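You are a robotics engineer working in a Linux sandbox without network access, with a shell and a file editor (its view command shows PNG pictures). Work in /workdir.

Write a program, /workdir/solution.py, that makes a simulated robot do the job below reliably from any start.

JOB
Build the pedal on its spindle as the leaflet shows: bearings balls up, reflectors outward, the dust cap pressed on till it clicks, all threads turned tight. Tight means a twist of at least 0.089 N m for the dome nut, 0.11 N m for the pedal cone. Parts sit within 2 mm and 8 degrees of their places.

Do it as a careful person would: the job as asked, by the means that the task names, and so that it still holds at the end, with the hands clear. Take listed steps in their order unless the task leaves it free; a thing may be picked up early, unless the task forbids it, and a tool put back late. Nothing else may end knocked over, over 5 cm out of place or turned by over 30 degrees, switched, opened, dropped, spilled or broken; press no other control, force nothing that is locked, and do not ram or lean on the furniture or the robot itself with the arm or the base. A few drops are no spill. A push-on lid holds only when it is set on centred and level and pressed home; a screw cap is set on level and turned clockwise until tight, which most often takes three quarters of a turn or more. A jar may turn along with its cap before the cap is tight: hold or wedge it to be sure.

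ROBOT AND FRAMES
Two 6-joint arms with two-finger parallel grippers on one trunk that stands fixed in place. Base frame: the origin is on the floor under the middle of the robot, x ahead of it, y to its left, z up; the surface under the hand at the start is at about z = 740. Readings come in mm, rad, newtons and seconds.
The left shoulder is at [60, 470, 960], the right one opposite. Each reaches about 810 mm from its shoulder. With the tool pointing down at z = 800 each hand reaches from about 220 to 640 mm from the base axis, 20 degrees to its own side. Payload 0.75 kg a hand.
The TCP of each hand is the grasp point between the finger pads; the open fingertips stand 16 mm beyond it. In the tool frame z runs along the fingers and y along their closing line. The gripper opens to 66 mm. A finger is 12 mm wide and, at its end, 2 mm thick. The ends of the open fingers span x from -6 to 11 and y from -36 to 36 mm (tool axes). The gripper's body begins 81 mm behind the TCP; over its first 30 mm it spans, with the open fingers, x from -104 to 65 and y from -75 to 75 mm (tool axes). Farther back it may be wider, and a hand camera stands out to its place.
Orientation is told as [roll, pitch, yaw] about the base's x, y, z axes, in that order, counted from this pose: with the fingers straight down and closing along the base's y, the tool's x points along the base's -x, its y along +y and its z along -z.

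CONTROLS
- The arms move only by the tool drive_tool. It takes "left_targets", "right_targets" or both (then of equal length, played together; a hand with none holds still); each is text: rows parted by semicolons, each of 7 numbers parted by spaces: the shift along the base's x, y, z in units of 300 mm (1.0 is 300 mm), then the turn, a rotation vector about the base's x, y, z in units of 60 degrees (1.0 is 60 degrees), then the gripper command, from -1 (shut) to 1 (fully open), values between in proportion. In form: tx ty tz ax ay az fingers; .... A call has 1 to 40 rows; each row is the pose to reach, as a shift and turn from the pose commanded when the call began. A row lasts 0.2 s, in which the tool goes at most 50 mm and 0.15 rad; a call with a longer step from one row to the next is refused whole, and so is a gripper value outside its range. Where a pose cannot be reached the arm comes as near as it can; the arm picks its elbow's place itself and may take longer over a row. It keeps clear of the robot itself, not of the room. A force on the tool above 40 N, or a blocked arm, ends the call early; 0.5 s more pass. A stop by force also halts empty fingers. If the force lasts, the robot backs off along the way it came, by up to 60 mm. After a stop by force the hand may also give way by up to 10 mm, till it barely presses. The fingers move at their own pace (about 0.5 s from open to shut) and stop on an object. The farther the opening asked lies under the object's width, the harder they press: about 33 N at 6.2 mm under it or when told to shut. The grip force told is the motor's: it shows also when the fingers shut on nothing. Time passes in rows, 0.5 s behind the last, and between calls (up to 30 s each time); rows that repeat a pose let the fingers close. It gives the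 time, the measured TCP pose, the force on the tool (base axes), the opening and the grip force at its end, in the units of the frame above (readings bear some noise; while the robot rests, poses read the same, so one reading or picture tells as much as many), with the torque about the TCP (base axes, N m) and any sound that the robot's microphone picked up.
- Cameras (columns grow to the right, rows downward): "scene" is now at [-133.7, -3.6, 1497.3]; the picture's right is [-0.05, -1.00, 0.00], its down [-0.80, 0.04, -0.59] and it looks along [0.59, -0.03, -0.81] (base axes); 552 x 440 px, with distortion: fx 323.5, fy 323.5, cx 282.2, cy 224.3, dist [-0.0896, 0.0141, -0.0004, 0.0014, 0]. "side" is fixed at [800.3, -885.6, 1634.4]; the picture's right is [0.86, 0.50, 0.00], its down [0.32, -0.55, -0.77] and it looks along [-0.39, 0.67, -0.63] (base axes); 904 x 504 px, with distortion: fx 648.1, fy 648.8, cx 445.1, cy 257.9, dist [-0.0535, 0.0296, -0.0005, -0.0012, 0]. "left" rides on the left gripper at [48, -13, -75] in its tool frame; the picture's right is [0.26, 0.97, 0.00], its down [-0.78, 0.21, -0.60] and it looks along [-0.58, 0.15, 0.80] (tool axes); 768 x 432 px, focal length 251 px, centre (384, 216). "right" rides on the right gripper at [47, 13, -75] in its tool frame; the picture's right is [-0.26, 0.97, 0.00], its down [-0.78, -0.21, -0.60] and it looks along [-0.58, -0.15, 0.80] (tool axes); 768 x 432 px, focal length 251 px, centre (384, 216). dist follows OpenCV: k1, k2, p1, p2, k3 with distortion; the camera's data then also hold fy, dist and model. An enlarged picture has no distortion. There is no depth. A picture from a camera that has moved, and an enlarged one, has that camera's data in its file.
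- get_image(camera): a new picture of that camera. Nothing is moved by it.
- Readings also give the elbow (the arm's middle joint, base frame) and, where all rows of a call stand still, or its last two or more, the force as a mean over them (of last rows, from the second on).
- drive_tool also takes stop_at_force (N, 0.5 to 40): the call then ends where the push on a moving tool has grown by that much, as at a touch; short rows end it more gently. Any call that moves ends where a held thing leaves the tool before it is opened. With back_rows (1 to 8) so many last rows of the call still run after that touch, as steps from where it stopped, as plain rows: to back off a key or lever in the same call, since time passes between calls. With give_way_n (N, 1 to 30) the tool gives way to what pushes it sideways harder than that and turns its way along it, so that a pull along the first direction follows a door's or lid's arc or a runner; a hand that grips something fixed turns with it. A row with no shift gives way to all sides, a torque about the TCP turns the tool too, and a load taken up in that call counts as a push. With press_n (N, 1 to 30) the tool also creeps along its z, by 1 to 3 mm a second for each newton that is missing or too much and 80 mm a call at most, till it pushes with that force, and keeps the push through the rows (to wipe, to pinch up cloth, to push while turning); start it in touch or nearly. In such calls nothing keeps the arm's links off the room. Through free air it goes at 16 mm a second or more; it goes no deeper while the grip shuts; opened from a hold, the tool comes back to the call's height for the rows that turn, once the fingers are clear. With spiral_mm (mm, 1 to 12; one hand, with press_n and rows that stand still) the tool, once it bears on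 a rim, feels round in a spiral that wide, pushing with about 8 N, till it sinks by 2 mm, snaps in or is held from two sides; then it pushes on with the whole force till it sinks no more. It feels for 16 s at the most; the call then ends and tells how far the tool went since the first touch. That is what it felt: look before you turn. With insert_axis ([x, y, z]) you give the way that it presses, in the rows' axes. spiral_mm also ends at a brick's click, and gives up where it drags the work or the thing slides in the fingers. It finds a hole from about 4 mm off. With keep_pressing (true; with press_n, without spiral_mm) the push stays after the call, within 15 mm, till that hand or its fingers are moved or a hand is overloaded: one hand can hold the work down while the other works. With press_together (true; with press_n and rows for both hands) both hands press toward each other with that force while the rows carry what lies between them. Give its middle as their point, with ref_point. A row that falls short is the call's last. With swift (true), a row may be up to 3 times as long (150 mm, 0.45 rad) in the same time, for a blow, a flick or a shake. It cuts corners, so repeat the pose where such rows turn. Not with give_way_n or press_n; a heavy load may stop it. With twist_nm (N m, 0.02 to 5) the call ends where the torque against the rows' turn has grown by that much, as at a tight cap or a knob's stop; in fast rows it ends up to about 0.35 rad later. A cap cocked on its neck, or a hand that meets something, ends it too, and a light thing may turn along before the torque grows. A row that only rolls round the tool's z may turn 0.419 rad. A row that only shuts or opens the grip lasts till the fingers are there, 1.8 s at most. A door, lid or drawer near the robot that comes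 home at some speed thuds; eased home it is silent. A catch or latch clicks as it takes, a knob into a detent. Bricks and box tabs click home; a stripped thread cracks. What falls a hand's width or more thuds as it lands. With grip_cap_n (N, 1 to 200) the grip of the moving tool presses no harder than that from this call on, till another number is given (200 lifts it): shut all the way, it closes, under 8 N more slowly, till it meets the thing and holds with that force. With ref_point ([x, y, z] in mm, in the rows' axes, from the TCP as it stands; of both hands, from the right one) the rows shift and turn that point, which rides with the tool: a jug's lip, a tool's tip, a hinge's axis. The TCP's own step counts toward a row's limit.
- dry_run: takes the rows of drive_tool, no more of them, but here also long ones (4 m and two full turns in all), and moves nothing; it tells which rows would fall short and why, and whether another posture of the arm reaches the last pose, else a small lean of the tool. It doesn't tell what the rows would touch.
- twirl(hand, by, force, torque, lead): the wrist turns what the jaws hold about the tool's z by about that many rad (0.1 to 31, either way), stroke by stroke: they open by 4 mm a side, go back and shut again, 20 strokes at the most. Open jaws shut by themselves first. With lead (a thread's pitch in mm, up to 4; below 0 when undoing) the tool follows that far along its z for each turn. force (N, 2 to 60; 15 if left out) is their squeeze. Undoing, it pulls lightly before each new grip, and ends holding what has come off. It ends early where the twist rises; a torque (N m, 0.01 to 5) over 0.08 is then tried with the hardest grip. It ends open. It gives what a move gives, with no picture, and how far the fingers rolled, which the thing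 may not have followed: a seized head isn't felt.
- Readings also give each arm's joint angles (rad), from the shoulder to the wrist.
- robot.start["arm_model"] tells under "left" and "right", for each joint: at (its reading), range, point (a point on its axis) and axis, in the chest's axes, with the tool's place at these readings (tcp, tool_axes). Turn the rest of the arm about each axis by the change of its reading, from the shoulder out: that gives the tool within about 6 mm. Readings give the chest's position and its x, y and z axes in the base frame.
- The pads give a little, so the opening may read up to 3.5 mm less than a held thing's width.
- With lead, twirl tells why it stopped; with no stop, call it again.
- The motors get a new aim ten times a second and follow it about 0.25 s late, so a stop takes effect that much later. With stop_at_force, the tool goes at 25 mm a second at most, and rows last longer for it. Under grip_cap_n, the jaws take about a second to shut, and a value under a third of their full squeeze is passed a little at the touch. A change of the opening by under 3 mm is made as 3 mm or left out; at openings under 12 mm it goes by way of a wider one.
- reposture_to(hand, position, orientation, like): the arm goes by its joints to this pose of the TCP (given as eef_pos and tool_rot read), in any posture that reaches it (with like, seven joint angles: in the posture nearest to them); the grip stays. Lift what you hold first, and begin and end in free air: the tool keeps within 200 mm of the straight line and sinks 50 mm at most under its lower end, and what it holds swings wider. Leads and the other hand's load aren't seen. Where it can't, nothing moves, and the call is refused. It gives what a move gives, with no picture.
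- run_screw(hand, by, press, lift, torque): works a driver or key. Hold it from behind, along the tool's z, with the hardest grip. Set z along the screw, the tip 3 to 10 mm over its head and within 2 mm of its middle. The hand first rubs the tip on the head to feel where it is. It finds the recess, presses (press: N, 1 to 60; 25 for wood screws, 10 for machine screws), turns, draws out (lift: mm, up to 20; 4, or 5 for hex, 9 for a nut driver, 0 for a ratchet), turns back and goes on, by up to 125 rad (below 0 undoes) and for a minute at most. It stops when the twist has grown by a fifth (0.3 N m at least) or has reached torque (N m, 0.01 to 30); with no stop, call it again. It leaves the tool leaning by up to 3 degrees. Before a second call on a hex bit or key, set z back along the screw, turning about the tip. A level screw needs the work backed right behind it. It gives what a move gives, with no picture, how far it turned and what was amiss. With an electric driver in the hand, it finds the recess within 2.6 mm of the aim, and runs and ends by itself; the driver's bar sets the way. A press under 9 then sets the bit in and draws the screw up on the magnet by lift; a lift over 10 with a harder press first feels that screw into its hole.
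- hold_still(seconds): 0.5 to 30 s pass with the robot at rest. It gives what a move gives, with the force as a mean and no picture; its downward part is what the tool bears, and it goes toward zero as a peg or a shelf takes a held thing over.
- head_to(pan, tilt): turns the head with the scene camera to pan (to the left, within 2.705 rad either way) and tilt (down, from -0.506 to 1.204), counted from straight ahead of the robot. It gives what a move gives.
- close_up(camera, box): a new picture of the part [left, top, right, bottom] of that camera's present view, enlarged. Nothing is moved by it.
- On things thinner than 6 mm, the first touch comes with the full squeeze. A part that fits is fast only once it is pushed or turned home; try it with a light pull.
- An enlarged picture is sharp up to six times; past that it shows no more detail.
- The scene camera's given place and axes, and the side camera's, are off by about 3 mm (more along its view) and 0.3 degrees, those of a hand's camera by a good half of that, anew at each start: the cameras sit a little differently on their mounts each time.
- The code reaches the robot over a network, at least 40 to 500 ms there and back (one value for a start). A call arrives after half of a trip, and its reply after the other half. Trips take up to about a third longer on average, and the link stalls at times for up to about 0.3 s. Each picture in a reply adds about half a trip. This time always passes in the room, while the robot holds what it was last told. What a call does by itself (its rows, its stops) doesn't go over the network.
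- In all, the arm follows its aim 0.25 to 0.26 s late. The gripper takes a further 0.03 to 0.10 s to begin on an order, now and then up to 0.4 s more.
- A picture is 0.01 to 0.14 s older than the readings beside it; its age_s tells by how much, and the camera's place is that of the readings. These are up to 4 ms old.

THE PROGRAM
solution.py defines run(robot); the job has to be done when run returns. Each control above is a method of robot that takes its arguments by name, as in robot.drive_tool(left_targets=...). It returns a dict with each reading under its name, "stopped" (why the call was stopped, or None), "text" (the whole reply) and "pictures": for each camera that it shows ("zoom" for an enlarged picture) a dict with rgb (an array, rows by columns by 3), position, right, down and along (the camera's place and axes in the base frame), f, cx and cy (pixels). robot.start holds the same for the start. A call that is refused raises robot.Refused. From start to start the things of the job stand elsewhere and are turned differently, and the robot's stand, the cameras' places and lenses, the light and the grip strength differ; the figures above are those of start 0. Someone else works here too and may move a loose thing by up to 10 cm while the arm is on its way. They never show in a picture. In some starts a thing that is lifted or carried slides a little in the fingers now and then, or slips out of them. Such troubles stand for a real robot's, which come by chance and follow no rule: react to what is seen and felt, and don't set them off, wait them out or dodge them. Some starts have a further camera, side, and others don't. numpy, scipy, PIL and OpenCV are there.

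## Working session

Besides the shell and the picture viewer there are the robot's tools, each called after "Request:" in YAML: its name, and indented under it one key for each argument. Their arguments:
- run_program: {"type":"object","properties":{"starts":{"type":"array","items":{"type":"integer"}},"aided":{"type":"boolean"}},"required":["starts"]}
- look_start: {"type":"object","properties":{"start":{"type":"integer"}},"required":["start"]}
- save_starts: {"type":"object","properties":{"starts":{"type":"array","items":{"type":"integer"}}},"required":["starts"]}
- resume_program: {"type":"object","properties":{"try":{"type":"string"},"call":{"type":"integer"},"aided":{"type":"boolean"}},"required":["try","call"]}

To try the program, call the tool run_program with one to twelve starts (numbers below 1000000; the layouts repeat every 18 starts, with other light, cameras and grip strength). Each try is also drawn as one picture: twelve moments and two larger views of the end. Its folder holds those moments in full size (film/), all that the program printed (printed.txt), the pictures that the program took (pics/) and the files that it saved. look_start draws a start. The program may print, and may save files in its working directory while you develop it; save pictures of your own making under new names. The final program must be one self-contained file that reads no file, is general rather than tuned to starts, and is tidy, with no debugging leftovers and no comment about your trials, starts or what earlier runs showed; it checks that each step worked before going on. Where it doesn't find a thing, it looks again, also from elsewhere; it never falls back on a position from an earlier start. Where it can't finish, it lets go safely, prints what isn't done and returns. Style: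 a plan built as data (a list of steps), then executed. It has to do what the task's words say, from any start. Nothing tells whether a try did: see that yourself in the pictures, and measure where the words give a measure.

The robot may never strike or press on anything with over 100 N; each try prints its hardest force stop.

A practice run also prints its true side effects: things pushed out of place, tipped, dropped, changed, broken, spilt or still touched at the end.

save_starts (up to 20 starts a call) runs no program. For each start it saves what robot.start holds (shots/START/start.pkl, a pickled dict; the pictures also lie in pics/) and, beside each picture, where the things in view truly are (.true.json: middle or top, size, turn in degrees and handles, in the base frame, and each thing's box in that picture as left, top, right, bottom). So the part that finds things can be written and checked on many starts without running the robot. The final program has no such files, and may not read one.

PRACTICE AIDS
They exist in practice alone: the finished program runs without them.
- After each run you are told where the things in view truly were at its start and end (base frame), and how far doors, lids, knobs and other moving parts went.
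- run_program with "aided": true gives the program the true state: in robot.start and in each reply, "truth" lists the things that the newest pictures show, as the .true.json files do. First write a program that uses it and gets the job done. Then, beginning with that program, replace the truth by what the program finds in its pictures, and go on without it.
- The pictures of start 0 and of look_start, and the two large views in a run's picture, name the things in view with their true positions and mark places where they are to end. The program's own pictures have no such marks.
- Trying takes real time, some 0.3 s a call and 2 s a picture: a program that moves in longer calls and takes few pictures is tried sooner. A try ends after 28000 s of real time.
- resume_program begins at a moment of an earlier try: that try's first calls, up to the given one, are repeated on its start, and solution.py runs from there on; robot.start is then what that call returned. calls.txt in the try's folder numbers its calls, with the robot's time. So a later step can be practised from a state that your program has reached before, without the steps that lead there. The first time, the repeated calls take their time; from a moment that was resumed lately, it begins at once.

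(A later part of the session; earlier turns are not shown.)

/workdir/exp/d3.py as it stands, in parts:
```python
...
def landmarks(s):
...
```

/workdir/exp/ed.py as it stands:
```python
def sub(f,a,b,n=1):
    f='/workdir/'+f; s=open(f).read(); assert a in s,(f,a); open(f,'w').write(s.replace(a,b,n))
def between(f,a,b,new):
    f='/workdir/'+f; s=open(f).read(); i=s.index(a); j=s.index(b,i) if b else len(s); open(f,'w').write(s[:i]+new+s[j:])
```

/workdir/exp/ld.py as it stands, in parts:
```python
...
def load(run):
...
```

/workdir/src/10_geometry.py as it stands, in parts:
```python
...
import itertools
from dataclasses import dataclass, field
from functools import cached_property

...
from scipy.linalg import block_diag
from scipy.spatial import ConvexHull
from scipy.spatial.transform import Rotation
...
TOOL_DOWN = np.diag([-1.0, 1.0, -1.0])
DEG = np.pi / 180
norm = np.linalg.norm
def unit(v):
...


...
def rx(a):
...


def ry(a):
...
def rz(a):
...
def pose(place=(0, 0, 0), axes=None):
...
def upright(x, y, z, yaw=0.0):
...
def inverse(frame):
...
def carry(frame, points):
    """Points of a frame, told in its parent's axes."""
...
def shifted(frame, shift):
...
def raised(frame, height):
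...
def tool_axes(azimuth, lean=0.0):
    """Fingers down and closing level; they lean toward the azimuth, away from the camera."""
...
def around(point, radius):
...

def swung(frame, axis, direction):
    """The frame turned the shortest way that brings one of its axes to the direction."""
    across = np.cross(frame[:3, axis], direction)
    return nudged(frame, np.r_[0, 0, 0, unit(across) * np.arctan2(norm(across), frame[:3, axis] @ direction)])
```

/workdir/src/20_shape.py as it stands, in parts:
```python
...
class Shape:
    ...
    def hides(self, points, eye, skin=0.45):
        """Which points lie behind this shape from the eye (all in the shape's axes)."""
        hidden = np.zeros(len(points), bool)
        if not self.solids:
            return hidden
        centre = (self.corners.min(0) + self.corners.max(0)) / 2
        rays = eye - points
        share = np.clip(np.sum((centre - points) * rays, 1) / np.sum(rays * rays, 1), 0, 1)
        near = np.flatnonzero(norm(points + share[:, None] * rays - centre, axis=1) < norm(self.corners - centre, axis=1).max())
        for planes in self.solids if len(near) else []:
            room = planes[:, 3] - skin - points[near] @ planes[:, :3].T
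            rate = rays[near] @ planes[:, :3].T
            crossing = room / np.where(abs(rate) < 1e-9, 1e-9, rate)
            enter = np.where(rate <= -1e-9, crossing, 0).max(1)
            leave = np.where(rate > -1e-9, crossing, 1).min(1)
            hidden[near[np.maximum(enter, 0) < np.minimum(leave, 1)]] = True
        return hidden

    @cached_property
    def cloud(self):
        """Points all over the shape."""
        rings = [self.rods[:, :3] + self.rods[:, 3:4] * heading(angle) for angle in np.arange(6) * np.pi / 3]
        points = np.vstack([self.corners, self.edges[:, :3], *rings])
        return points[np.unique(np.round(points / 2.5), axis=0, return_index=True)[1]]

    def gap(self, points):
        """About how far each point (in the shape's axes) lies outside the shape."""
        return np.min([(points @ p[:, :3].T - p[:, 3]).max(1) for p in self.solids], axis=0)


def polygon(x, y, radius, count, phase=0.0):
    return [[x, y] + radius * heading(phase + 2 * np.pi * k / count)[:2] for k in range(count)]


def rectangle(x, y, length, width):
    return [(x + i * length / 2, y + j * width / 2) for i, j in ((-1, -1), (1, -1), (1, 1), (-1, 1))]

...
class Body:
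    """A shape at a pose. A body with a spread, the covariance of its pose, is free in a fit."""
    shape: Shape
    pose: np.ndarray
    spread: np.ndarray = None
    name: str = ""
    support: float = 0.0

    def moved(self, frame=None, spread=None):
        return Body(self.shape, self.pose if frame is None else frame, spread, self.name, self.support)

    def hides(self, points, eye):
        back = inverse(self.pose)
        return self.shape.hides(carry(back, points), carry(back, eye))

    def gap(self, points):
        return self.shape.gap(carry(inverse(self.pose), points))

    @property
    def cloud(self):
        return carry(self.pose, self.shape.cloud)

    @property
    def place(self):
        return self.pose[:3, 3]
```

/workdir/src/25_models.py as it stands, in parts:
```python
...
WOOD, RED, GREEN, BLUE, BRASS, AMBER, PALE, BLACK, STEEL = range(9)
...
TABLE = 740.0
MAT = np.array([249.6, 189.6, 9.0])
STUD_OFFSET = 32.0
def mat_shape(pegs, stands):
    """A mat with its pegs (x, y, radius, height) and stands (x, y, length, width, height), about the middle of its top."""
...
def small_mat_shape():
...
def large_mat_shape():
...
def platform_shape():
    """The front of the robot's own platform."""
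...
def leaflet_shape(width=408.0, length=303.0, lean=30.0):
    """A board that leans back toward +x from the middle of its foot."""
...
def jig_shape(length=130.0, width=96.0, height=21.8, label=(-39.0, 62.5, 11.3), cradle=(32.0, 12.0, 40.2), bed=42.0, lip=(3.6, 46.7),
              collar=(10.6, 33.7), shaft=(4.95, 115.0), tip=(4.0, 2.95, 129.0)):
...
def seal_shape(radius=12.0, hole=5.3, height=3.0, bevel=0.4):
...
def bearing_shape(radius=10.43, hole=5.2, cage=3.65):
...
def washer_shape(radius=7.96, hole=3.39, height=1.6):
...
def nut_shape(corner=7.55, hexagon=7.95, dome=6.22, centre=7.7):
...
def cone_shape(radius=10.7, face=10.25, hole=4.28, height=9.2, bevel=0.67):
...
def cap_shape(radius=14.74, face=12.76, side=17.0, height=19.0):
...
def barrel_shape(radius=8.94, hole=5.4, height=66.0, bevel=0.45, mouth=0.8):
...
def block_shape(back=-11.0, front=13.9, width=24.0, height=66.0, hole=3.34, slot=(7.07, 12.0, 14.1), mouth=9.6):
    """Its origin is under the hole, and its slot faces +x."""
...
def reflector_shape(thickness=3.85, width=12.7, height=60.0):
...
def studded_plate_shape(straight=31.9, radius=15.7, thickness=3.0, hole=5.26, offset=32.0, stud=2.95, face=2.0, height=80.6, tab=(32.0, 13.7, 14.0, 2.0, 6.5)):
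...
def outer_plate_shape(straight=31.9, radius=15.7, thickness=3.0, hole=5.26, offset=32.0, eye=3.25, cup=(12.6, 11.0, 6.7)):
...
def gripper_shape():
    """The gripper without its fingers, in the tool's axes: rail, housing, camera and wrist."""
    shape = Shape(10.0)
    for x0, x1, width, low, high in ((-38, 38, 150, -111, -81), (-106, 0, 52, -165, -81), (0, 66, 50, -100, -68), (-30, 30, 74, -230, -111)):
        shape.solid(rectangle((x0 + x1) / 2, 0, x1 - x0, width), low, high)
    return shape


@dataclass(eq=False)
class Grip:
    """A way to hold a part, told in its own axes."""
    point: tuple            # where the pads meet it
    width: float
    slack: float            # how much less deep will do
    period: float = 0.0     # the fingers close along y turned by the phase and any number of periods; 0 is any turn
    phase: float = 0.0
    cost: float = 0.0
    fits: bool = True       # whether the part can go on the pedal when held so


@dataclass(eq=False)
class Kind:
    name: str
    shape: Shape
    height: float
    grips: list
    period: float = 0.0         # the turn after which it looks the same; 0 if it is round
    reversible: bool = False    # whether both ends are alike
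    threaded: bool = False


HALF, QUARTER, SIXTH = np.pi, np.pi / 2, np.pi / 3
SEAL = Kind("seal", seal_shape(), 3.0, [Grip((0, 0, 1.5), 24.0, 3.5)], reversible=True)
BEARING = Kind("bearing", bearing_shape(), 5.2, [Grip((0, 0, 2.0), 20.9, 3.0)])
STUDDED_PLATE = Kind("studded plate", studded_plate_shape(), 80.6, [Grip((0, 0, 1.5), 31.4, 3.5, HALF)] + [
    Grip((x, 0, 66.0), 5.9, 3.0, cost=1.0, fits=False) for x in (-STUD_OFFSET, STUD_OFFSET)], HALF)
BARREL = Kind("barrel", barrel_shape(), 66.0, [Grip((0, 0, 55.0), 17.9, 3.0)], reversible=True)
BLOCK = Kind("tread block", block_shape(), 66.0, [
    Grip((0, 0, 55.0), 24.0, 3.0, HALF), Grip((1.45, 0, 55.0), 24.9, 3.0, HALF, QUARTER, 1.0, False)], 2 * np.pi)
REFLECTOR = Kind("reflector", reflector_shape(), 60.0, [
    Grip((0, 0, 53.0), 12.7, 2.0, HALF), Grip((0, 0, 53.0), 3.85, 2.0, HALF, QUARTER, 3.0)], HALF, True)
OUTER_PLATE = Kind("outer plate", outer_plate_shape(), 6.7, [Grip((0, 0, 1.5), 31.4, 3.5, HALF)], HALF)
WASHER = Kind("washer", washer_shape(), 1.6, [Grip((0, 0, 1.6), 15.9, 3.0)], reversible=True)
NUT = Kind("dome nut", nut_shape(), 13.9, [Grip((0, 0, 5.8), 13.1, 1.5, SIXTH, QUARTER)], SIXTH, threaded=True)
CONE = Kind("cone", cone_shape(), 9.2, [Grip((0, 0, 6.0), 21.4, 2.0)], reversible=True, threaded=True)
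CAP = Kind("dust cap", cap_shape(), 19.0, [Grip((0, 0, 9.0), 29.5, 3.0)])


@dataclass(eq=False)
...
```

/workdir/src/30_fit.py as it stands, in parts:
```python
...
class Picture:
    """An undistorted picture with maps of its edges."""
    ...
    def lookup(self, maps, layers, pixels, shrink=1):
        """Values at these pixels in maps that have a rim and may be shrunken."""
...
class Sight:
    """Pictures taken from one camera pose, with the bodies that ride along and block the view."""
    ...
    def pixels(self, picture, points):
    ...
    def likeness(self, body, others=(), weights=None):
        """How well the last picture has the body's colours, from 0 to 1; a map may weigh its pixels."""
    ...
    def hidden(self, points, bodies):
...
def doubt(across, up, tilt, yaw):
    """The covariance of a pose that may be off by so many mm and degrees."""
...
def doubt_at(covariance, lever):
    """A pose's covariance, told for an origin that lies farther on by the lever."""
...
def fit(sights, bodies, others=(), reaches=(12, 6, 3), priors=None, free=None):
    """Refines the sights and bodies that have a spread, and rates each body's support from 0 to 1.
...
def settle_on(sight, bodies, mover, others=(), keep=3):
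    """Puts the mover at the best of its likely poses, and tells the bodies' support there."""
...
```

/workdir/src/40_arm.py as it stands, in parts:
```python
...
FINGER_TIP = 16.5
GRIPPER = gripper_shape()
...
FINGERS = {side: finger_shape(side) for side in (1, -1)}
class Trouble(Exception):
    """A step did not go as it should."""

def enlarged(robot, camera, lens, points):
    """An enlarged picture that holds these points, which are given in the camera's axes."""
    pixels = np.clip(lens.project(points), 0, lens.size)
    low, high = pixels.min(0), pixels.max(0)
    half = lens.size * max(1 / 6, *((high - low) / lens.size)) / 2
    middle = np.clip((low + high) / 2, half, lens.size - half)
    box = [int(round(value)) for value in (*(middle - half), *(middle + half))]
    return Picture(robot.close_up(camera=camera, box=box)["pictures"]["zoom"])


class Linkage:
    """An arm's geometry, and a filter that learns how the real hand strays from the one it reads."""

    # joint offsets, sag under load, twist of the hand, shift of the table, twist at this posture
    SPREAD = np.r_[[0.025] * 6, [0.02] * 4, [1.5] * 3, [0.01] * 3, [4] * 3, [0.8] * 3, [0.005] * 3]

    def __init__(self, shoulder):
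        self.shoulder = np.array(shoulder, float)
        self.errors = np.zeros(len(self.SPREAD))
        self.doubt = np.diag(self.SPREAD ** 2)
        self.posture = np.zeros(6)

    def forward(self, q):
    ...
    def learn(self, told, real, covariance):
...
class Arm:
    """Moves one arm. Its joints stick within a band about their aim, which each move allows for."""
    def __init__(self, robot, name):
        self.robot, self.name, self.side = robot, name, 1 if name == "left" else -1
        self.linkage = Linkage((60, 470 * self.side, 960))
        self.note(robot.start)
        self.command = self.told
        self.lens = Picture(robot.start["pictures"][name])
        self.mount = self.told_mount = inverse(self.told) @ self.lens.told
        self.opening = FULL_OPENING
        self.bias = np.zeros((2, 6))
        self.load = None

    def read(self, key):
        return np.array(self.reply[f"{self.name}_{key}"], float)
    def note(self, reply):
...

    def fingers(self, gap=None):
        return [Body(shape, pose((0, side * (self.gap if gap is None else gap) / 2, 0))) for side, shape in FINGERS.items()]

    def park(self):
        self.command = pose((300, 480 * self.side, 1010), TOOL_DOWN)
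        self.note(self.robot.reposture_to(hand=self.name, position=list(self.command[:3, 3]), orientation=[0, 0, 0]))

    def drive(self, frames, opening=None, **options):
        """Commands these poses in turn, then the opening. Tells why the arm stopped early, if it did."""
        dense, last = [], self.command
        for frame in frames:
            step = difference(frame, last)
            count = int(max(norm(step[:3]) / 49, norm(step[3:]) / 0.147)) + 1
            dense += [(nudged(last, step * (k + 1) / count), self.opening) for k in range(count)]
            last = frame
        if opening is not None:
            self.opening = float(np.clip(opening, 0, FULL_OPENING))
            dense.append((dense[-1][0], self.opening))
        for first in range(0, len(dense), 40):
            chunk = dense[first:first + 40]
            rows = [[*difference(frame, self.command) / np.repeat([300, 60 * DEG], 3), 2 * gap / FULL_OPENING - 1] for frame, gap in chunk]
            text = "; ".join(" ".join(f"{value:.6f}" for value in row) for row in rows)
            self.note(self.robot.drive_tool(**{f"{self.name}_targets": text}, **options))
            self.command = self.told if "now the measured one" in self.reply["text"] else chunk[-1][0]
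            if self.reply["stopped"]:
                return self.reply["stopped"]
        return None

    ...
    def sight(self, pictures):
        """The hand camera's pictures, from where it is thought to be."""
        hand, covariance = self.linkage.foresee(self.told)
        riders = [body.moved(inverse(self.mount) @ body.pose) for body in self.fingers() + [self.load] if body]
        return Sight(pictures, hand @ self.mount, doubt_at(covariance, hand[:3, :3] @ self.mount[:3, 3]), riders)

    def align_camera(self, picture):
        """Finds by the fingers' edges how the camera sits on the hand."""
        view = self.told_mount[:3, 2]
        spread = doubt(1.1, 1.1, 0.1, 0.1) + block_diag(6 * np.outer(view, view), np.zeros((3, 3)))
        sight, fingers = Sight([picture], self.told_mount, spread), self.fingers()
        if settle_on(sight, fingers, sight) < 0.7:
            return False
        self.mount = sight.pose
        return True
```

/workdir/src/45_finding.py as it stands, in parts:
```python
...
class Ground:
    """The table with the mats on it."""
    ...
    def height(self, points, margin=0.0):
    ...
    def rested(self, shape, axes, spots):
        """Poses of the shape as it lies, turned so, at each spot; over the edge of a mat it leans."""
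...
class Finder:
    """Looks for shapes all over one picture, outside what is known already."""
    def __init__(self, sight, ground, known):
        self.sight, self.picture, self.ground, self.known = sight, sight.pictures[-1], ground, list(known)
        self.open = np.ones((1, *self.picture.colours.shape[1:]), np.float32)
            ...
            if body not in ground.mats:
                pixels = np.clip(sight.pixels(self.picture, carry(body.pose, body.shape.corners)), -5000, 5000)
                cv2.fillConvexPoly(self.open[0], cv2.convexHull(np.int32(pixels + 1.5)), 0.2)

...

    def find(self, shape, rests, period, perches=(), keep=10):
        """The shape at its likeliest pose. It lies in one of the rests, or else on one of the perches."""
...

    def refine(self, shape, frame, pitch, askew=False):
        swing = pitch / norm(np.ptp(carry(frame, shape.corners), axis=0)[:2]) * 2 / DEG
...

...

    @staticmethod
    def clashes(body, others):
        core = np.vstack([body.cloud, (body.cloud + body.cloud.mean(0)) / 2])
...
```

```bash
cd /workdir
cd exp && python - <<'E'
from ed import *
# shapes: quicker gap
between('src/20_shape.py','    def gap(self, points):\n        """About','def polygon(','''    @cached_property
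    def bounds(self):
        """The middle and radius of a ball that holds the shape."""
        middle = (self.corners.min(0) + self.corners.max(0)) / 2
        return middle, norm(self.corners - middle, axis=1).max()

    @cached_property
    def planes(self):
        """The half spaces of all solids, and where each solid's begin."""
        return np.vstack(self.solids), np.cumsum([0] + [len(solid) for solid in self.solids[:-1]])

    def gap(self, points):
        """About how far each point (in the shape's axes) lies outside the shape."""
        planes, firsts = self.planes
        return np.maximum.reduceat(planes[:, :3] @ points.T - planes[:, 3:], firsts).min(0)


''')
between('src/20_shape.py','        if not self.solids:\n            return hidden','    @cached_property\n    def cloud','''        (middle, radius), (planes, firsts) = self.bounds, self.planes
        rays = eye - points
        share = np.clip(np.sum((middle - points) * rays, 1) / np.sum(rays * rays, 1), 0, 1)
        near = np.flatnonzero(norm(points + share[:, None] * rays - middle, axis=1) < radius)
        if len(near):
            room = planes[:, 3:] - skin - planes[:, :3] @ points[near].T
            rate = planes[:, :3] @ rays[near].T
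            crossing = room / np.where(abs(rate) < 1e-9, 1e-9, rate)
            enter = np.maximum.reduceat(np.where(rate <= -1e-9, crossing, 0), firsts)
            leave = np.minimum.reduceat(np.where(rate > -1e-9, crossing, 1), firsts)
            hidden[near] = np.any(np.maximum(enter, 0) < np.minimum(leave, 1), axis=0)
        return hidden

''')
sub('src/20_shape.py','''    @property
    def place(self):''','''    @property
    def corners(self):
        return carry(self.pose, self.shape.corners)

    @property
    def middle(self):
        return carry(self.pose, self.shape.bounds[0])

    def surroundings(self, margin):
        return np.vstack([self.corners + way for way in around((0, 0, 0), margin)])

    @property
    def place(self):''')
sub('src/10_geometry.py','from dataclasses import dataclass, field\nfrom functools import cached_property','from dataclasses import dataclass, field, replace\nfrom functools import cache, cached_property')
sub('src/10_geometry.py','import ConvexHull','import ConvexHull, KDTree')
between('src/25_models.py','@dataclass(eq=False)\nclass Kind:',None,'''@dataclass(eq=False)
class Kind:
    name: str
    shape: Shape
    grips: list
    period: float = 0.0         # the turn after which it looks the same; 0 if it is round
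    sides: tuple = ()           # how it can lie other than upright
    tip: float = 40 * DEG       # from this tilt it falls upright
    reversible: bool = False    # whether both ends are alike
    threaded: bool = False


WHOLE, HALF, QUARTER, SIXTH = 2 * np.pi, np.pi, np.pi / 2, np.pi / 3
JIG = Kind("jig", jig_shape(), [Grip((0, 0, 30.0), 21.2, 0.0)], HALF)
SEAL = Kind("seal", seal_shape(), [Grip((0, 0, 1.5), 24.0, 3.5)], reversible=True)
BEARING = Kind("bearing", bearing_shape(), [Grip((0, 0, 2.0), 20.9, 3.0)])
STUDDED_PLATE = Kind("studded plate", studded_plate_shape(), [Grip((0, 0, 1.5), 31.4, 3.5, HALF)] + [
    Grip((x, 0, 62.0), 5.9, 3.0, HALF, QUARTER, 1.0, False) for x in (-STUD_OFFSET, STUD_OFFSET)], HALF, (rx(99 * DEG),), 28 * DEG)
BARREL = Kind("barrel", barrel_shape(), [Grip((0, 0, 55.0), 17.9, 3.0)], 0, (rx(QUARTER),), 0, True)
BLOCK = Kind("tread block", block_shape(), [Grip((0, 0, 55.0), 24.0, 3.0, HALF), Grip((1.45, 0, 55.0), 24.9, 3.0, HALF, QUARTER, 1.0, False)],
             WHOLE, tuple(rx(QUARTER) @ rz(k * QUARTER) for k in range(4)), 0)
REFLECTOR = Kind("reflector", reflector_shape(), [Grip((0, 0, 53.0), 12.7, 3.0, HALF)], HALF, (ry(QUARTER),), 0, True)
OUTER_PLATE = Kind("outer plate", outer_plate_shape(), [Grip((0, 0, 1.5), 31.4, 3.5, HALF)], HALF)
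WASHER = Kind("washer", washer_shape(), [Grip((0, 0, 1.6), 15.9, 3.0)], reversible=True)
NUT = Kind("dome nut", nut_shape(), [Grip((0, 0, 5.8), 13.1, 1.5, SIXTH, QUARTER)], SIXTH, (ry(QUARTER),), 25 * DEG, threaded=True)
CONE = Kind("cone", cone_shape(), [Grip((0, 0, 6.0), 21.4, 2.0)], 0, (rx(QUARTER),), reversible=True, threaded=True)
CAP = Kind("dust cap", cap_shape(), [Grip((0, 0, 9.0), 29.5, 3.0)])

# What each mat holds, the most striking first, with the places of the posts that some parts are kept on.
KIT = [
    (large_mat_shape(), [(BLOCK, []), (BLOCK, []), (OUTER_PLATE, [(-66, -45, 10)]), (STUDDED_PLATE, []), (BARREL, [])]),
    (small_mat_shape(), [(REFLECTOR, [(45, 55, 0)]), (REFLECTOR, [(93, 55, 0)]), (SEAL, [(-92, -62, 8.3)]),
                         (BEARING, [(-35, -62, 8.3)]), (BEARING, [(20, -3, 8.3)]), (WASHER, [(25, -62, 8.8)]),
                         (WASHER, [(80, -62, 8.8)]), (CAP, []), (NUT, []), (NUT, []), (CONE, [])])]


@dataclass(eq=False)
class Part(Body):
    kind: Kind = None
    perches: list = field(default_factory=list)
    seat: np.ndarray = None     # its pose on the jig, once it is fitted


''')
between('src/45_finding.py','    def find(self,','    def refine(','''    def starts(self, shape, rest, period, pitch, keep):
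        """The best few distinct poses of the shape in one way of lying."""
        spots, rough, chosen = self.spots(pitch), [], []
        count = int(period * norm(np.ptp(shape.corners @ rest.T, axis=0)[:2]) / 3 / pitch) + 1
        for yaw in np.arange(count if len(spots) else 0) * period / count:
            frames = self.ground.rested(shape, rz(yaw) @ rest, spots)
            scores = self.rate(shape, frames, pitch)
            rough += [(scores[k], frames[k].copy()) for k in np.argsort(-scores)[:60]]
        marks = shape.corners[::1 + len(shape.corners) // 12]
        for _, frame in sorted(rough, key=lambda entry: -entry[0]):
            if len(chosen) < keep and all(norm(carry(frame, marks) - carry(other, marks), axis=1).mean() > 1.7 * pitch for other in chosen):
                chosen.append(frame)
        return chosen

    def find(self, shape, period, sides=(), perches=()):
        """The shape at its likeliest pose: on one of the perches, else upright or on one of its sides."""
        for body in (self.refine(shape, frame, 1.0) for frame in perches):
            if body.support > 0.36 and self.sight.likeness(body, self.known, self.open) > 0.3:
                return body
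        pitch = 2.0 + norm(shape.corners[:, :2], axis=1).max() / 16
        starts = self.starts(shape, np.eye(3), period, pitch, 9) + [frame for side in sides for frame in self.starts(shape, side, WHOLE, pitch, 4)]
        bodies = [self.refine(shape, frame, pitch) for frame in starts]
        if self.ground.mats and max([body.support for body in bodies], default=0) < 0.7:
            bodies += [self.refine(shape, frame, pitch, askew=True) for frame in starts]
        bodies.sort(key=lambda body: -body.support)
        return next((body for body in bodies if not self.clashes(body)), Body(shape, pose()))

''')
between('src/45_finding.py','    @staticmethod\n    def clashes',None,'''    def clashes(self, body):
        core = np.vstack([body.cloud, (body.cloud + body.middle) / 2])
        return any(np.mean(other.gap(core) < -0.3) > 0.12 for other in self.known)

    def foreign(self):
        """Spots that show neither bare table nor a known thing."""
        colours = self.picture.colours
        plain = cv2.medianBlur(np.uint8(colours[WOOD] + colours[RED] + (self.open[0] < 1) > 0.3), 5)
        spots = self.spots(6)
        return spots[self.picture.lookup(plain[None], 0, self.sight.pixels(self.picture, spots)) == 0]


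''')
sub('src/45_finding.py','sight.pixels(self.picture, carry(body.pose, body.shape.corners))','sight.pixels(self.picture, body.corners)')
sub('src/40_arm.py','[0.01] * 3, [4] * 3, [0.8] * 3','[0.01] * 3, [6, 6, 3], [0.8] * 3')
sub('src/40_arm.py','''        self.load = None
''','''        self.load = None
        self.home = pose((300, 480 * self.side, 1010), TOOL_DOWN)
''')
between('src/40_arm.py','    def park(self):','    def drive(','''    def go_home(self):
        self.command = self.home
        self.note(self.robot.reposture_to(hand=self.name, position=list(self.home[:3, 3]), orientation=[0, 0, 0]))

''')
between('src/40_arm.py','    def align_camera(',None,'''    def align_camera(self):
        """Finds by the fingers' edges how the camera sits on the hand."""
        picture = self.picture(carry(self.hand, [(0, side * (self.gap / 2 + 17), 0) for side in FINGERS]))
        view = self.told_mount[:3, 2]
        spread = doubt(1.1, 1.1, 0.1, 0.1) + block_diag(6 * np.outer(view, view), np.zeros((3, 3)))
        sight = Sight([picture], self.told_mount, spread)
        if settle_on(sight, self.fingers(), sight) > 0.7:
            self.mount = sight.pose


''')
E
cd .. && cat > src/50_bench.py <<'E'
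# ---------------------------------------------------------------- what is on the table

WORK_AREA = np.array(list(itertools.product((200, 720), (-520, 520), (TABLE, TABLE + 60))) + [(850, 0, TABLE + 270)], float)
FOUND = 0.42


class Bench:
    """What is known of the things on the table, and the looking that keeps it true."""

    def __init__(self, robot):
        self.robot = robot
        self.arms = [Arm(robot, name) for name in ("left", "right")]
        self.lens = Picture(robot.start["pictures"]["scene"])
        self.ground, self.furniture, self.parts = Ground(), [Body(platform_shape(), pose())], []
        self.head = self.jig = self.foreign = None

    @property
    def fitted(self):
        return [part for part in self.parts if part.seat is not None]

    def bodies(self, *without):
        """Everything that stands on the table."""
        left_out = [*without, *(arm.part for arm in self.arms)]
        return [body for body in (self.jig, *self.ground.mats, *self.furniture, *self.parts) if body and body not in left_out]

    def glance(self, points):
        """The head camera's enlarged view of these points."""
        return Sight([enlarged(self.robot, "scene", self.lens, carry(inverse(self.head), points))], self.head)

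    def survey(self):
        for arm in self.arms:
            arm.go_home()
        for pan, tilt in ((0.0, 0.92), (0.2, 0.82), (-0.2, 1.0)):
            self.robot.head_to(pan=pan, tilt=tilt)
            self.head = Picture(self.robot.get_image(camera="scene")["pictures"]["scene"]).told
            if self.find_landmarks():
                break
        else:
            raise Trouble("the jig and the two mats were not all found")
        for mat in self.ground.mats:
            sight = self.glance(carry(mat.pose, itertools_box(MAT[0] + 150, MAT[1] + 200, 90)))
            for kind, posts in dict(KIT)[mat.shape]:
                part = Part(kind.shape, mat.pose, name=kind.name, kind=kind, perches=[mat.pose @ pose(post) for post in posts])
                self.seek(part, sight)
                self.parts.append(part)
        self.foreign = KDTree(Finder(self.glance(WORK_AREA), self.ground, self.bodies(*self.furniture)).foreign())

    def find_landmarks(self):
        """Finds the jig, the mats and the leaflet, and by them corrects the head camera's pose."""
        whole, found, plain_mat = self.glance(WORK_AREA), [], mat_shape([], [])
        for shape, period in ((JIG.shape, HALF), (plain_mat, HALF), (plain_mat, HALF), (leaflet_shape(), WHOLE)):
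            found.append(Finder(whole, Ground(), self.furniture + found).find(shape, period))
        if min(body.support for body in found) < 0.15:
            return False
        for k, shapes in enumerate(([JIG.shape], dict(KIT), dict(KIT))):
            finder = Finder(self.glance(found[k].surroundings(25)), Ground(), self.furniture)
            options = [finder.refine(shape, found[k].pose @ upright(0, 0, 0, yaw), 3) for shape in shapes for yaw in (0, HALF)]
            found[k] = max(options, key=lambda body: body.support)
            whole.pictures.append(finder.picture)
        found, whole.spread = [body.moved(spread=doubt(5, 0, 0, 2)) for body in found], doubt(3, 4, 0.3, 0.3)
        fit([whole], found, self.furniture, (6, 4, 3, 3))
        jig, *mats, leaflet = (body.moved() for body in found)
        if min(body.support for body in (jig, *mats)) < 0.5 or mats[0].shape is mats[1].shape:
            return False
        self.head, self.ground, self.jig = whole.pose, Ground(mats), Part(jig.shape, jig.pose, name=JIG.name, kind=JIG)
        self.furniture.append(leaflet)
        return True

    def match(self, part, sight):
        """The best match for the part in a picture."""
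        finder, kind = Finder(sight, self.ground, self.bodies(part)), part.kind
        best = finder.find(kind.shape, kind.period, (), part.perches)
        if best.support < 0.55 and kind.sides:
            best = finder.find(kind.shape, kind.period, kind.sides, part.perches)
        return best

    def seek(self, part, sight):
        """Finds a part with the head camera: in this picture, else anywhere on the table."""
        areas = sorted(itertools.product((310, 560), (-400, -135, 135, 400), (TABLE,)), key=lambda middle: norm(middle - part.place))
        best = None
        for sight in itertools.chain([sight], (self.glance(middle + itertools_box(330, 350, 40)) for middle in areas)):
            body = self.match(part, sight)
            if 0.25 < body.support < 0.55:
                body = self.match(part, self.glance(body.surroundings(20)))
            best = body if best is None or body.support > best.support else best
            if best.support > FOUND:
                break
        if best.support < 0.33:
            raise Trouble(f"the {part.name} was not found")
        part.pose, part.spread, part.support = best.pose, best.spread, best.support

    def landmark_near(self, point):
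        return min([self.jig, *self.ground.mats], key=lambda body: body.gap(point[None])[0])

    def look(self, arm, anchor, close=None):
        """Takes a picture and a close one of these points, and finds by the anchor where the hand is."""
        if arm.mount is arm.told_mount and not arm.load:
            arm.align_camera()
        sight, bodies = arm.sight([arm.picture()]), self.bodies()
        expected = sight.pose
        sight.spread = 2 * sight.spread
        if settle_on(sight, [anchor], sight, bodies) < 0.45:
            sight.pose = expected
        if close is not None:
            sight.pictures.append(arm.picture(carry(expected @ inverse(sight.pose), close)))
        aids = [body.moved(spread=doubt(1.5, 0.2, 0, 0.4)) for body in [self.jig, *self.ground.mats] if body is not anchor]
        aids += [part.moved(spread=doubt(0.3, 0.15, 0.2, 1)) for part in self.fitted if anchor is self.jig]
        covariance = fit([sight], [anchor, *aids], bodies, (6, 3, 3), {sight: expected})[sight]
        if anchor.support > 0.45:
            hand = sight.pose @ inverse(arm.mount)
            arm.linkage.learn(arm.told, hand, doubt_at(covariance, hand[:3, 3] - sight.pose[:3, 3]))
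        sight.pose, sight.spread = arm.hand @ arm.mount, None
        return sight

    def refit(self, sight, part, spread, turns=1):
        """The part as it best fits the close picture; several turns of it may be tried."""
        sight, middle = replace(sight, pictures=sight.pictures[-1:]), pose(part.shape.bounds[0])
        starts = [part.pose @ middle @ upright(0, 0, 0, k * part.kind.period / turns) @ inverse(middle) for k in range(turns)]
        best = max((part.moved(start, spread) for start in starts), key=lambda body: settle_on(sight, [body], body, self.bodies(part)))
        best.spread = fit([sight], [best], self.bodies(part), (3,), {best: part.pose} if turns == 1 else None)[best]
        return best

    def study(self, arm, part, afresh):
        """Looks at a part on the table from the hand, and corrects its pose."""
        if part is self.jig:
            self.look(arm, part)
            return
        sight = self.look(arm, self.landmark_near(part.place), part.surroundings(14 if afresh else 7))
        best = self.refit(sight, part, part.spread + doubt(2.5, 0.7, 0.4, 3 * bool(part.kind.period)), 4 if afresh and part.kind.period else 1)
        if best.support < 0.55 and afresh:
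            best = max(best, self.match(part, sight), key=lambda body: body.support)
        if best.support < FOUND:
            raise Trouble(f"the {part.name} is not where it was")
        part.pose, part.spread, part.support = best.pose, best.spread, best.support


E
sed -i 's/itertools_box/box/g' src/50_bench.py && cd exp && python - <<'E'
from ed import *
sub('src/10_geometry.py','def swung(','''def box(length, width, height):
    """The corners of a box that stands on the origin."""
    return np.array(list(itertools.product((-length / 2, length / 2), (-width / 2, width / 2), (0, height))))


def swung(''')
sub('src/50_bench.py','WORK_AREA = np.array(list(itertools.product((200, 720), (-520, 520), (TABLE, TABLE + 60))) + [(850, 0, TABLE + 270)], float)','WORK_AREA = np.vstack([(470, 0, TABLE) + box(500, 1000, 0), (850, 0, TABLE + 270)])')
sub('src/40_arm.py','        self.load = None\n','        self.part = self.load = None        # what it holds, and its shape in the tool\'s axes\n')
E
cd .. && cat > src/60_planning.py <<'E'
# ---------------------------------------------------------------- planning moves

PLAY = 8.0      # the fingers open this much wider than a part


class Room:
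    """Tells how near a hand comes to the things about it."""

    def __init__(self, bench, *without):
        self.ground, self.bodies = bench.ground, bench.bodies(*without)
        self.clouds = [body.cloud for body in self.bodies]
        self.boxes = np.array([(cloud.min(0), cloud.max(0)) for cloud in self.clouds])

    def gap(self, mover, enough):
        corners = mover.corners
        gap = min(enough, corners[:, 2].min() - TABLE)
        low, high = corners.min(0) - gap, corners.max(0) + gap
        for k in np.flatnonzero(np.all((self.boxes[:, 0] < high) & (self.boxes[:, 1] > low), axis=1)):
            near = self.clouds[k][np.all((self.clouds[k] > low) & (self.clouds[k] < high), axis=1)]
            gap = min(gap, self.bodies[k].gap(corners).min(), mover.gap(near).min(initial=gap))
        return gap

    def gaps(self, hand, opening, load=None):
        """How far the fingers with their load, and the rest of the gripper, keep from everything."""
        riders = fingers_at(opening) + ([load] if load else [])
        return min(self.gap(body.moved(hand @ body.pose), 25) for body in riders), self.gap(Body(GRIPPER, hand), 30)

    def sunk(self, hand, opening):
        """How far the hand must rise for its fingertips to clear the ground as they shut."""
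        tips = carry(hand, [(x, y, FINGER_TIP) for x in (-2, 9) for half in (opening / 2 + 2, (opening - PLAY) / 2) for y in (-half, half)])
        return max(0, (self.ground.height(tips) + 0.4 - tips[:, 2]).max())


@dataclass(eq=False)
class Move:
    """An arm takes a part and brings it to a goal."""
    grip: Grip
    hold: np.ndarray            # the hand in the part's axes
    pitch: float                # of the fingers against the part's axis
    arm: Arm = None
    goal: np.ndarray = None
    cost: float = 0.0
    final: bool = False         # whether the goal is on the pedal

    @property
    def opening(self):
        return self.grip.width + PLAY


@cache
def holds(kind):
    """The moves, as yet without arm or goal, in which the hand itself clears the part."""
    found, middle = [], pose(kind.shape.bounds[0])
    for grip, pitch in itertools.product(kind.grips, np.arange(-100, 101, 10) * DEG):
        pad = (0.5 if kind.threaded and not pitch else 3.5 + 3 * np.sin(2 * pitch), 0, 12.5)
        for yaw in grip.phase + np.arange(0, WHOLE - 0.01, grip.period or 15 * DEG):
            hold = pose(grip.point, tool_axes(yaw, pitch)) @ inverse(pose(pad))
            cloud = carry(inverse(hold), kind.shape.cloud)
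            if GRIPPER.gap(cloud).min() > 3 and all(finger.gap(cloud).min() > 1.5 for finger in fingers_at(grip.width + PLAY)):
                ends = [hold, middle @ pose(axes=ry(HALF)) @ inverse(middle) @ hold]
                found += [Move(grip, end, pitch) for end in ends[:1 + kind.reversible]]
    return found


def slant(hand):
    """A cost for a hand that leans, above all with its camera low."""
    return 2.5 * np.arccos(min(1, -hand[2, 2])) ** 2 + 2 * min(0, hand[2, 0]) ** 2


def cheapest(moves, risk):
    """The move whose cost and risk are least together, or None. Risks take time to reckon."""
    best = None
    for move in sorted(moves, key=lambda option: option.cost):
        if move.cost >= (best.cost - 0.3 if best else np.inf):
            break
        move.cost += risk(move)
        if move.cost < (best.cost if best else np.inf):
            best = move
    return best


class Planner:
    """Chooses the arm, the hold and the goal for one part."""

    def __init__(self, bench, part):
        self.bench, self.part, self.kind, self.room = bench, part, part.kind, Room(bench, part)
        self.known = {}

    def remembered(self, function, hand, *more):
        key = (function, np.int32(np.round(hand * 20)).tobytes(), more)
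        if key not in self.known:
            self.known[key] = function(hand, *more)
        return self.known[key]

    def effort(self, arm, hand):
        return self.remembered(arm.linkage.strain, hand) + slant(hand)

    def risk(self, hands, opening):
        """A cost for the tightest of these poses. A fingertip may just touch what is under it."""
        worst = 0
        for hand in hands:
            fingers, gripper = self.remembered(self.room.gaps, raised(hand, 2), opening)
            if fingers < 0.8 or gripper < 5:
                return np.inf
            worst = max(worst, 5 * np.exp(-fingers / 0.8) * (fingers < 2.3) + 6 * np.exp(-gripper / 6))
        wider = self.remembered(self.room.gaps, raised(hands[0], 2), opening + 5)[0]
        return worst + 0.4 * max(0, 2 - wider)

    def risk_on_table(self, move, frame):
        hand = frame @ move.hold
        return self.risk([hand @ pose((0, 0, -back)) for back in (0, 20, 45, 70)] + [raised(hand, 35)], move.opening)

    def takings(self, frame):
        """The moves, as yet without a goal, that take the part from this pose."""
        for move in holds(self.kind):
            hand = frame @ move.hold
            short = self.room.sunk(hand, move.opening) / -hand[2, 2] if hand[2, 2] < -0.4 else np.inf
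            for arm in self.bench.arms if short <= move.grip.slack else []:
                cost = self.effort(arm, hand) + move.grip.cost + 0.2 * short
                if cost < np.inf:
                    yield replace(move, hold=move.hold @ pose((0, 0, -short)), arm=arm, cost=cost)

    def fitting(self, frame, seat, depth):
        """The best move from this pose straight on to the seat, which lies so deep under its entry."""
        period = 0 if self.kind.threaded else self.kind.period
        goals = [seat @ upright(0, 0, 0, yaw) for yaw in np.arange(0, WHOLE - 0.01, period or 30 * DEG)]
        moves = [replace(move, goal=goal, final=True, cost=move.cost + 1.5 * self.effort(move.arm, raised(goal @ move.hold, depth + 6)))
                 for move in self.takings(frame) if move.grip.fits and abs(move.pitch) < (0.01 if self.kind.threaded else 1.3) for goal in goals]

        def risk(move):
            hands = [raised(move.goal @ move.hold, height) for height in (min(depth, 8), 8 + depth / 2, 8 + depth)]
            return self.risk_on_table(move, frame) + self.risk(hands, move.opening)

        return cheapest(moves, risk)

    def free_spots(self, count=8):
        """Places well apart where the part may be put down, those that both arms reach best first."""
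        radius = norm(self.kind.shape.corners[:, :2], axis=1).max()
        spots = np.mgrid[240:640:12, -450:450:12, TABLE:TABLE + 1].reshape(3, -1).T
        clear = KDTree(np.vstack(self.room.clouds)[:, :2]).query(spots[:, :2])[0] - radius
        spots = spots[(clear > 20) & (clear < 70) & (self.bench.foreign.query(spots)[0] > radius + 45)]
        farthest = np.max([norm(spots - arm.linkage.shoulder, axis=1) for arm in self.bench.arms], axis=0)
        chosen = []
        for spot in spots[np.argsort(farthest + 0.5 * norm(spots - self.part.place, axis=1))]:
            if len(chosen) < count and all(norm(spot - other) > 70 for other in chosen):
                chosen.append(spot)
        return chosen

    def put_at(self, move, spot, axes, onward):
        """The move with a goal on the table."""
        goal = self.remembered(self.resting, pose(spot, axes))
        effort = self.effort(move.arm, goal @ move.hold)
        drop = self.room.sunk(goal @ move.hold, move.opening) if effort < np.inf else 0
        return replace(move, goal=raised(goal, drop), final=False, cost=move.cost + effort + onward + 0.2 * drop)

    def resting(self, frame):
        return self.room.ground.rested(self.kind.shape, frame[:3, :3], frame[None, :3, 3])[0]

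    def standings(self, moves, onward):
        """These moves, with goals at which the part is left upright; onward lists spots and their costs."""
        for move, (spot, cost), azimuth in itertools.product(moves, onward, np.arange(12) * WHOLE / 12):
            tilt = np.clip(move.pitch - np.clip(move.pitch, -0.35, 0.35), -self.kind.tip, self.kind.tip)
            yield self.put_at(move, spot, tool_axes(azimuth, move.pitch - tilt) @ move.hold[:3, :3].T, cost + tilt ** 2)

    def safe_takings(self, frame, keep):
        """The few takings that are best for standing the part up."""
        chosen = []
        for move in sorted(self.takings(frame), key=lambda option: option.cost + 2.5 * max(0, abs(option.pitch) - self.kind.tip) ** 2):
            if sum(other.arm is move.arm for other in chosen) < keep:
                move.cost += self.risk_on_table(move, frame)
                chosen += [move] * int(move.cost < np.inf)
        return chosen

    def next_move(self, seat, depth):
        """Straight on to the pedal if that can be done well, else to a better place on the table."""
        frame = self.part.pose
        direct = self.fitting(frame, seat, depth)
        if direct and direct.cost < 7:
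            return direct
        spots, takings = self.free_spots(), self.safe_takings(frame, 10)
        sequels = [(spot, self.fitting(self.resting(pose(spot)), seat, depth)) for spot in spots]
        onward = [(spot, sequel.cost + 2) for spot, sequel in sequels if sequel]
        relay = cheapest(self.standings(takings, onward), lambda move: self.risk_on_table(move, move.goal))
        if not direct and not relay:
            raise Trouble(f"no way to take the {self.part.name} was found")
        return min(filter(None, (direct, relay)), key=lambda move: move.cost)

    def towing(self):
        """A straight slide of the jig to where the arms work better on it, or None."""
        jig, arms = self.part, self.bench.arms
        ways = np.mgrid[-250:101:10, -200:201:10, 0:1].reshape(3, -1).T.astype(float)
        studs = carry(jig.pose, [(-STUD_OFFSET, 0, 0), (STUD_OFFSET, 0, 0)]) + ways[:, None]
        left, right = (np.maximum(norm((studs - arm.linkage.shoulder)[..., :2], axis=2).max(1) - 560, 0) for arm in arms)
        costs = np.minimum(4 * right + 0.6 * left, 4 * left + 0.6 * right + 50) + 0.1 * norm(ways, axis=1) + 25 * ways.any(1)
        base = jig.cloud[jig.cloud[:, 2] < TABLE + 1][::2, :2]
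        things = KDTree(np.vstack(self.room.clouds)[:, :2])
        at_first = things.query(base)[0].min()
        for way in ways[np.argsort(costs)]:
            length = norm(way)
            if not length:
                return None
            if self.bench.foreign.query(np.c_[base + way[:2], np.full(len(base), TABLE)])[0].min() > 15 and all(
                    things.query(base + way[:2] * gone / length)[0].min() > min(16, at_first - 1 + gone / 15) for gone in np.arange(length, 0, -12)):
                goal = shifted(jig.pose, way)
                moves = [replace(move, goal=goal, cost=move.cost + self.effort(move.arm, goal @ move.hold)
                                 - 3 * abs((goal @ move.hold)[:3, 1] @ way) / length) for move in self.takings(jig.pose)]
                move = cheapest(moves, lambda option: self.risk_on_table(option, jig.pose) + self.risk_on_table(option, option.goal))
                if move:
                    return move
        return None


E
cd exp && python - <<'E'
from ed import *
between('src/40_arm.py','    def fingers(self, gap=None):','    def go_home','')
sub('src/40_arm.py','def enlarged(','''def fingers_at(opening):
    """Both fingers, in the tool's axes."""
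    return [Body(shape, pose((0, side * opening / 2, 0))) for side, shape in FINGERS.items()]


def enlarged(''')
sub('src/40_arm.py','self.fingers()','fingers_at(self.gap)',5)
sub('src/25_models.py','(0, 66, 50, -100, -68)','(36, 66, 50, -100, -71)')
E
cat > fake.py <<'E'
"offline bench from the survey logs"
from d3 import *
class FakeRobot:
    def __init__(s,L): s.start={**L[0],'pictures':{k:pic(L[0],k) for k in L[0]['pics']}}
KINDS={k.name:k for k in (SEAL,BEARING,STUDDED_PLATE,BARREL,BLOCK,REFLECTOR,OUTER_PLATE,WASHER,NUT,CONE,CAP)}
def bench_of(s):
    L,C,Z,B=landmarks(s); b=Bench(FakeRobot(L)); b.ground=Ground(B[:2]); b.jig=Part(JIG.shape,B[2].pose,name='jig',kind=JIG); b.furniture.append(B[3]); b.head=C
    b.parts=[Part(KINDS[n].shape,P,name=n,kind=KINDS[n]) for n,P in pickle.load(open(f'/tmp/parts{s}.pkl','rb'))]
    b.foreign=KDTree(Finder(Sight([Picture(pic(L[4]))],C),b.ground,b.bodies(*b.furniture)).foreign()); return b
def hs(h): return f"{np.degrees(np.arccos(min(1,-h[2,2])))*(1 if h[2,0]<=0 else -1):.0f}"
E
cat > p1.py <<'E'
from fake import *
for s in range(18):
    b=bench_of(s); t=time.time(); o=[b.jig.place[:2].round()]
    for k in range(3):
        m=Planner(b,b.jig).towing()
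        if not m: break
        h=b.jig.pose@m.hold; o+=[m.arm.name,hs(h),round(abs(h[:3,1]@unit(m.goal[:3,3]-b.jig.place)),2),round(m.cost,1),m.goal[:2,3].round()]; b.jig.pose=m.goal
    print(s,*o,[round(norm((b.jig.place-a.linkage.shoulder)[:2])) for a in b.arms],round(time.time()-t,1))
E
OPENBLAS_NUM_THREADS=1 python p1.py
```

```text
0 [372. -66.] right 30 0.66 1.2 [302.   4.] [525, 532] 0.1
1 [530. -18.] left 30 0.82 1.8 [380.  -8.] [575, 562] 0.1
2 [527. -28.] right 30 0.99 0.8 [347.  12.] left 30 0.42 1.6 [327.  -8.] [547, 534] 0.0
3 [452. -58.] right 29 0.38 1.6 [362. -18.] [574, 543] 0.0
4 [437. -32.] left 30 0.1 2.8 [327.   8.] [533, 547] 0.0
5 [474. 121.] left 30 0.86 1.3 [394.  61.] [528, 627] 0.0
6 [476. -26.] right 30 0.43 1.8 [326. -16.] [554, 527] 0.0
7 [444.  10.] left 30 0.93 0.3 [334. -10.] [553, 536] 0.0
8 [390.  23.] left 30 0.87 0.8 [300.  -7.] [534, 522] 0.0
9 [427. -53.] right 30 0.92 0.1 [357. -33.] [584, 529] 0.0
10 [433.  36.] left 30 0.19 2.5 [323.  -4.] [542, 535] 0.0
11 [422.  80.] [532, 659] 0.1
12 [366.  26.] left 30 0.48 1.5 [306.  -4.] [533, 527] 0.0
13 [455.  -3.] right 30 0.68 1.9 [315.  -3.] [537, 532] 0.0
14 [480.  61.] left 30 0.64 1.5 [360.  21.] [540, 576] 0.0
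15 [347. 144.] [435, 677] 0.0
16 [388. -65.] [627, 521] 0.0
17 [410.  12.] left 30 0.97 -0.0 [370.  32.] left 30 0.44 1.7 [390. -58.] [622, 528] 0.1
```

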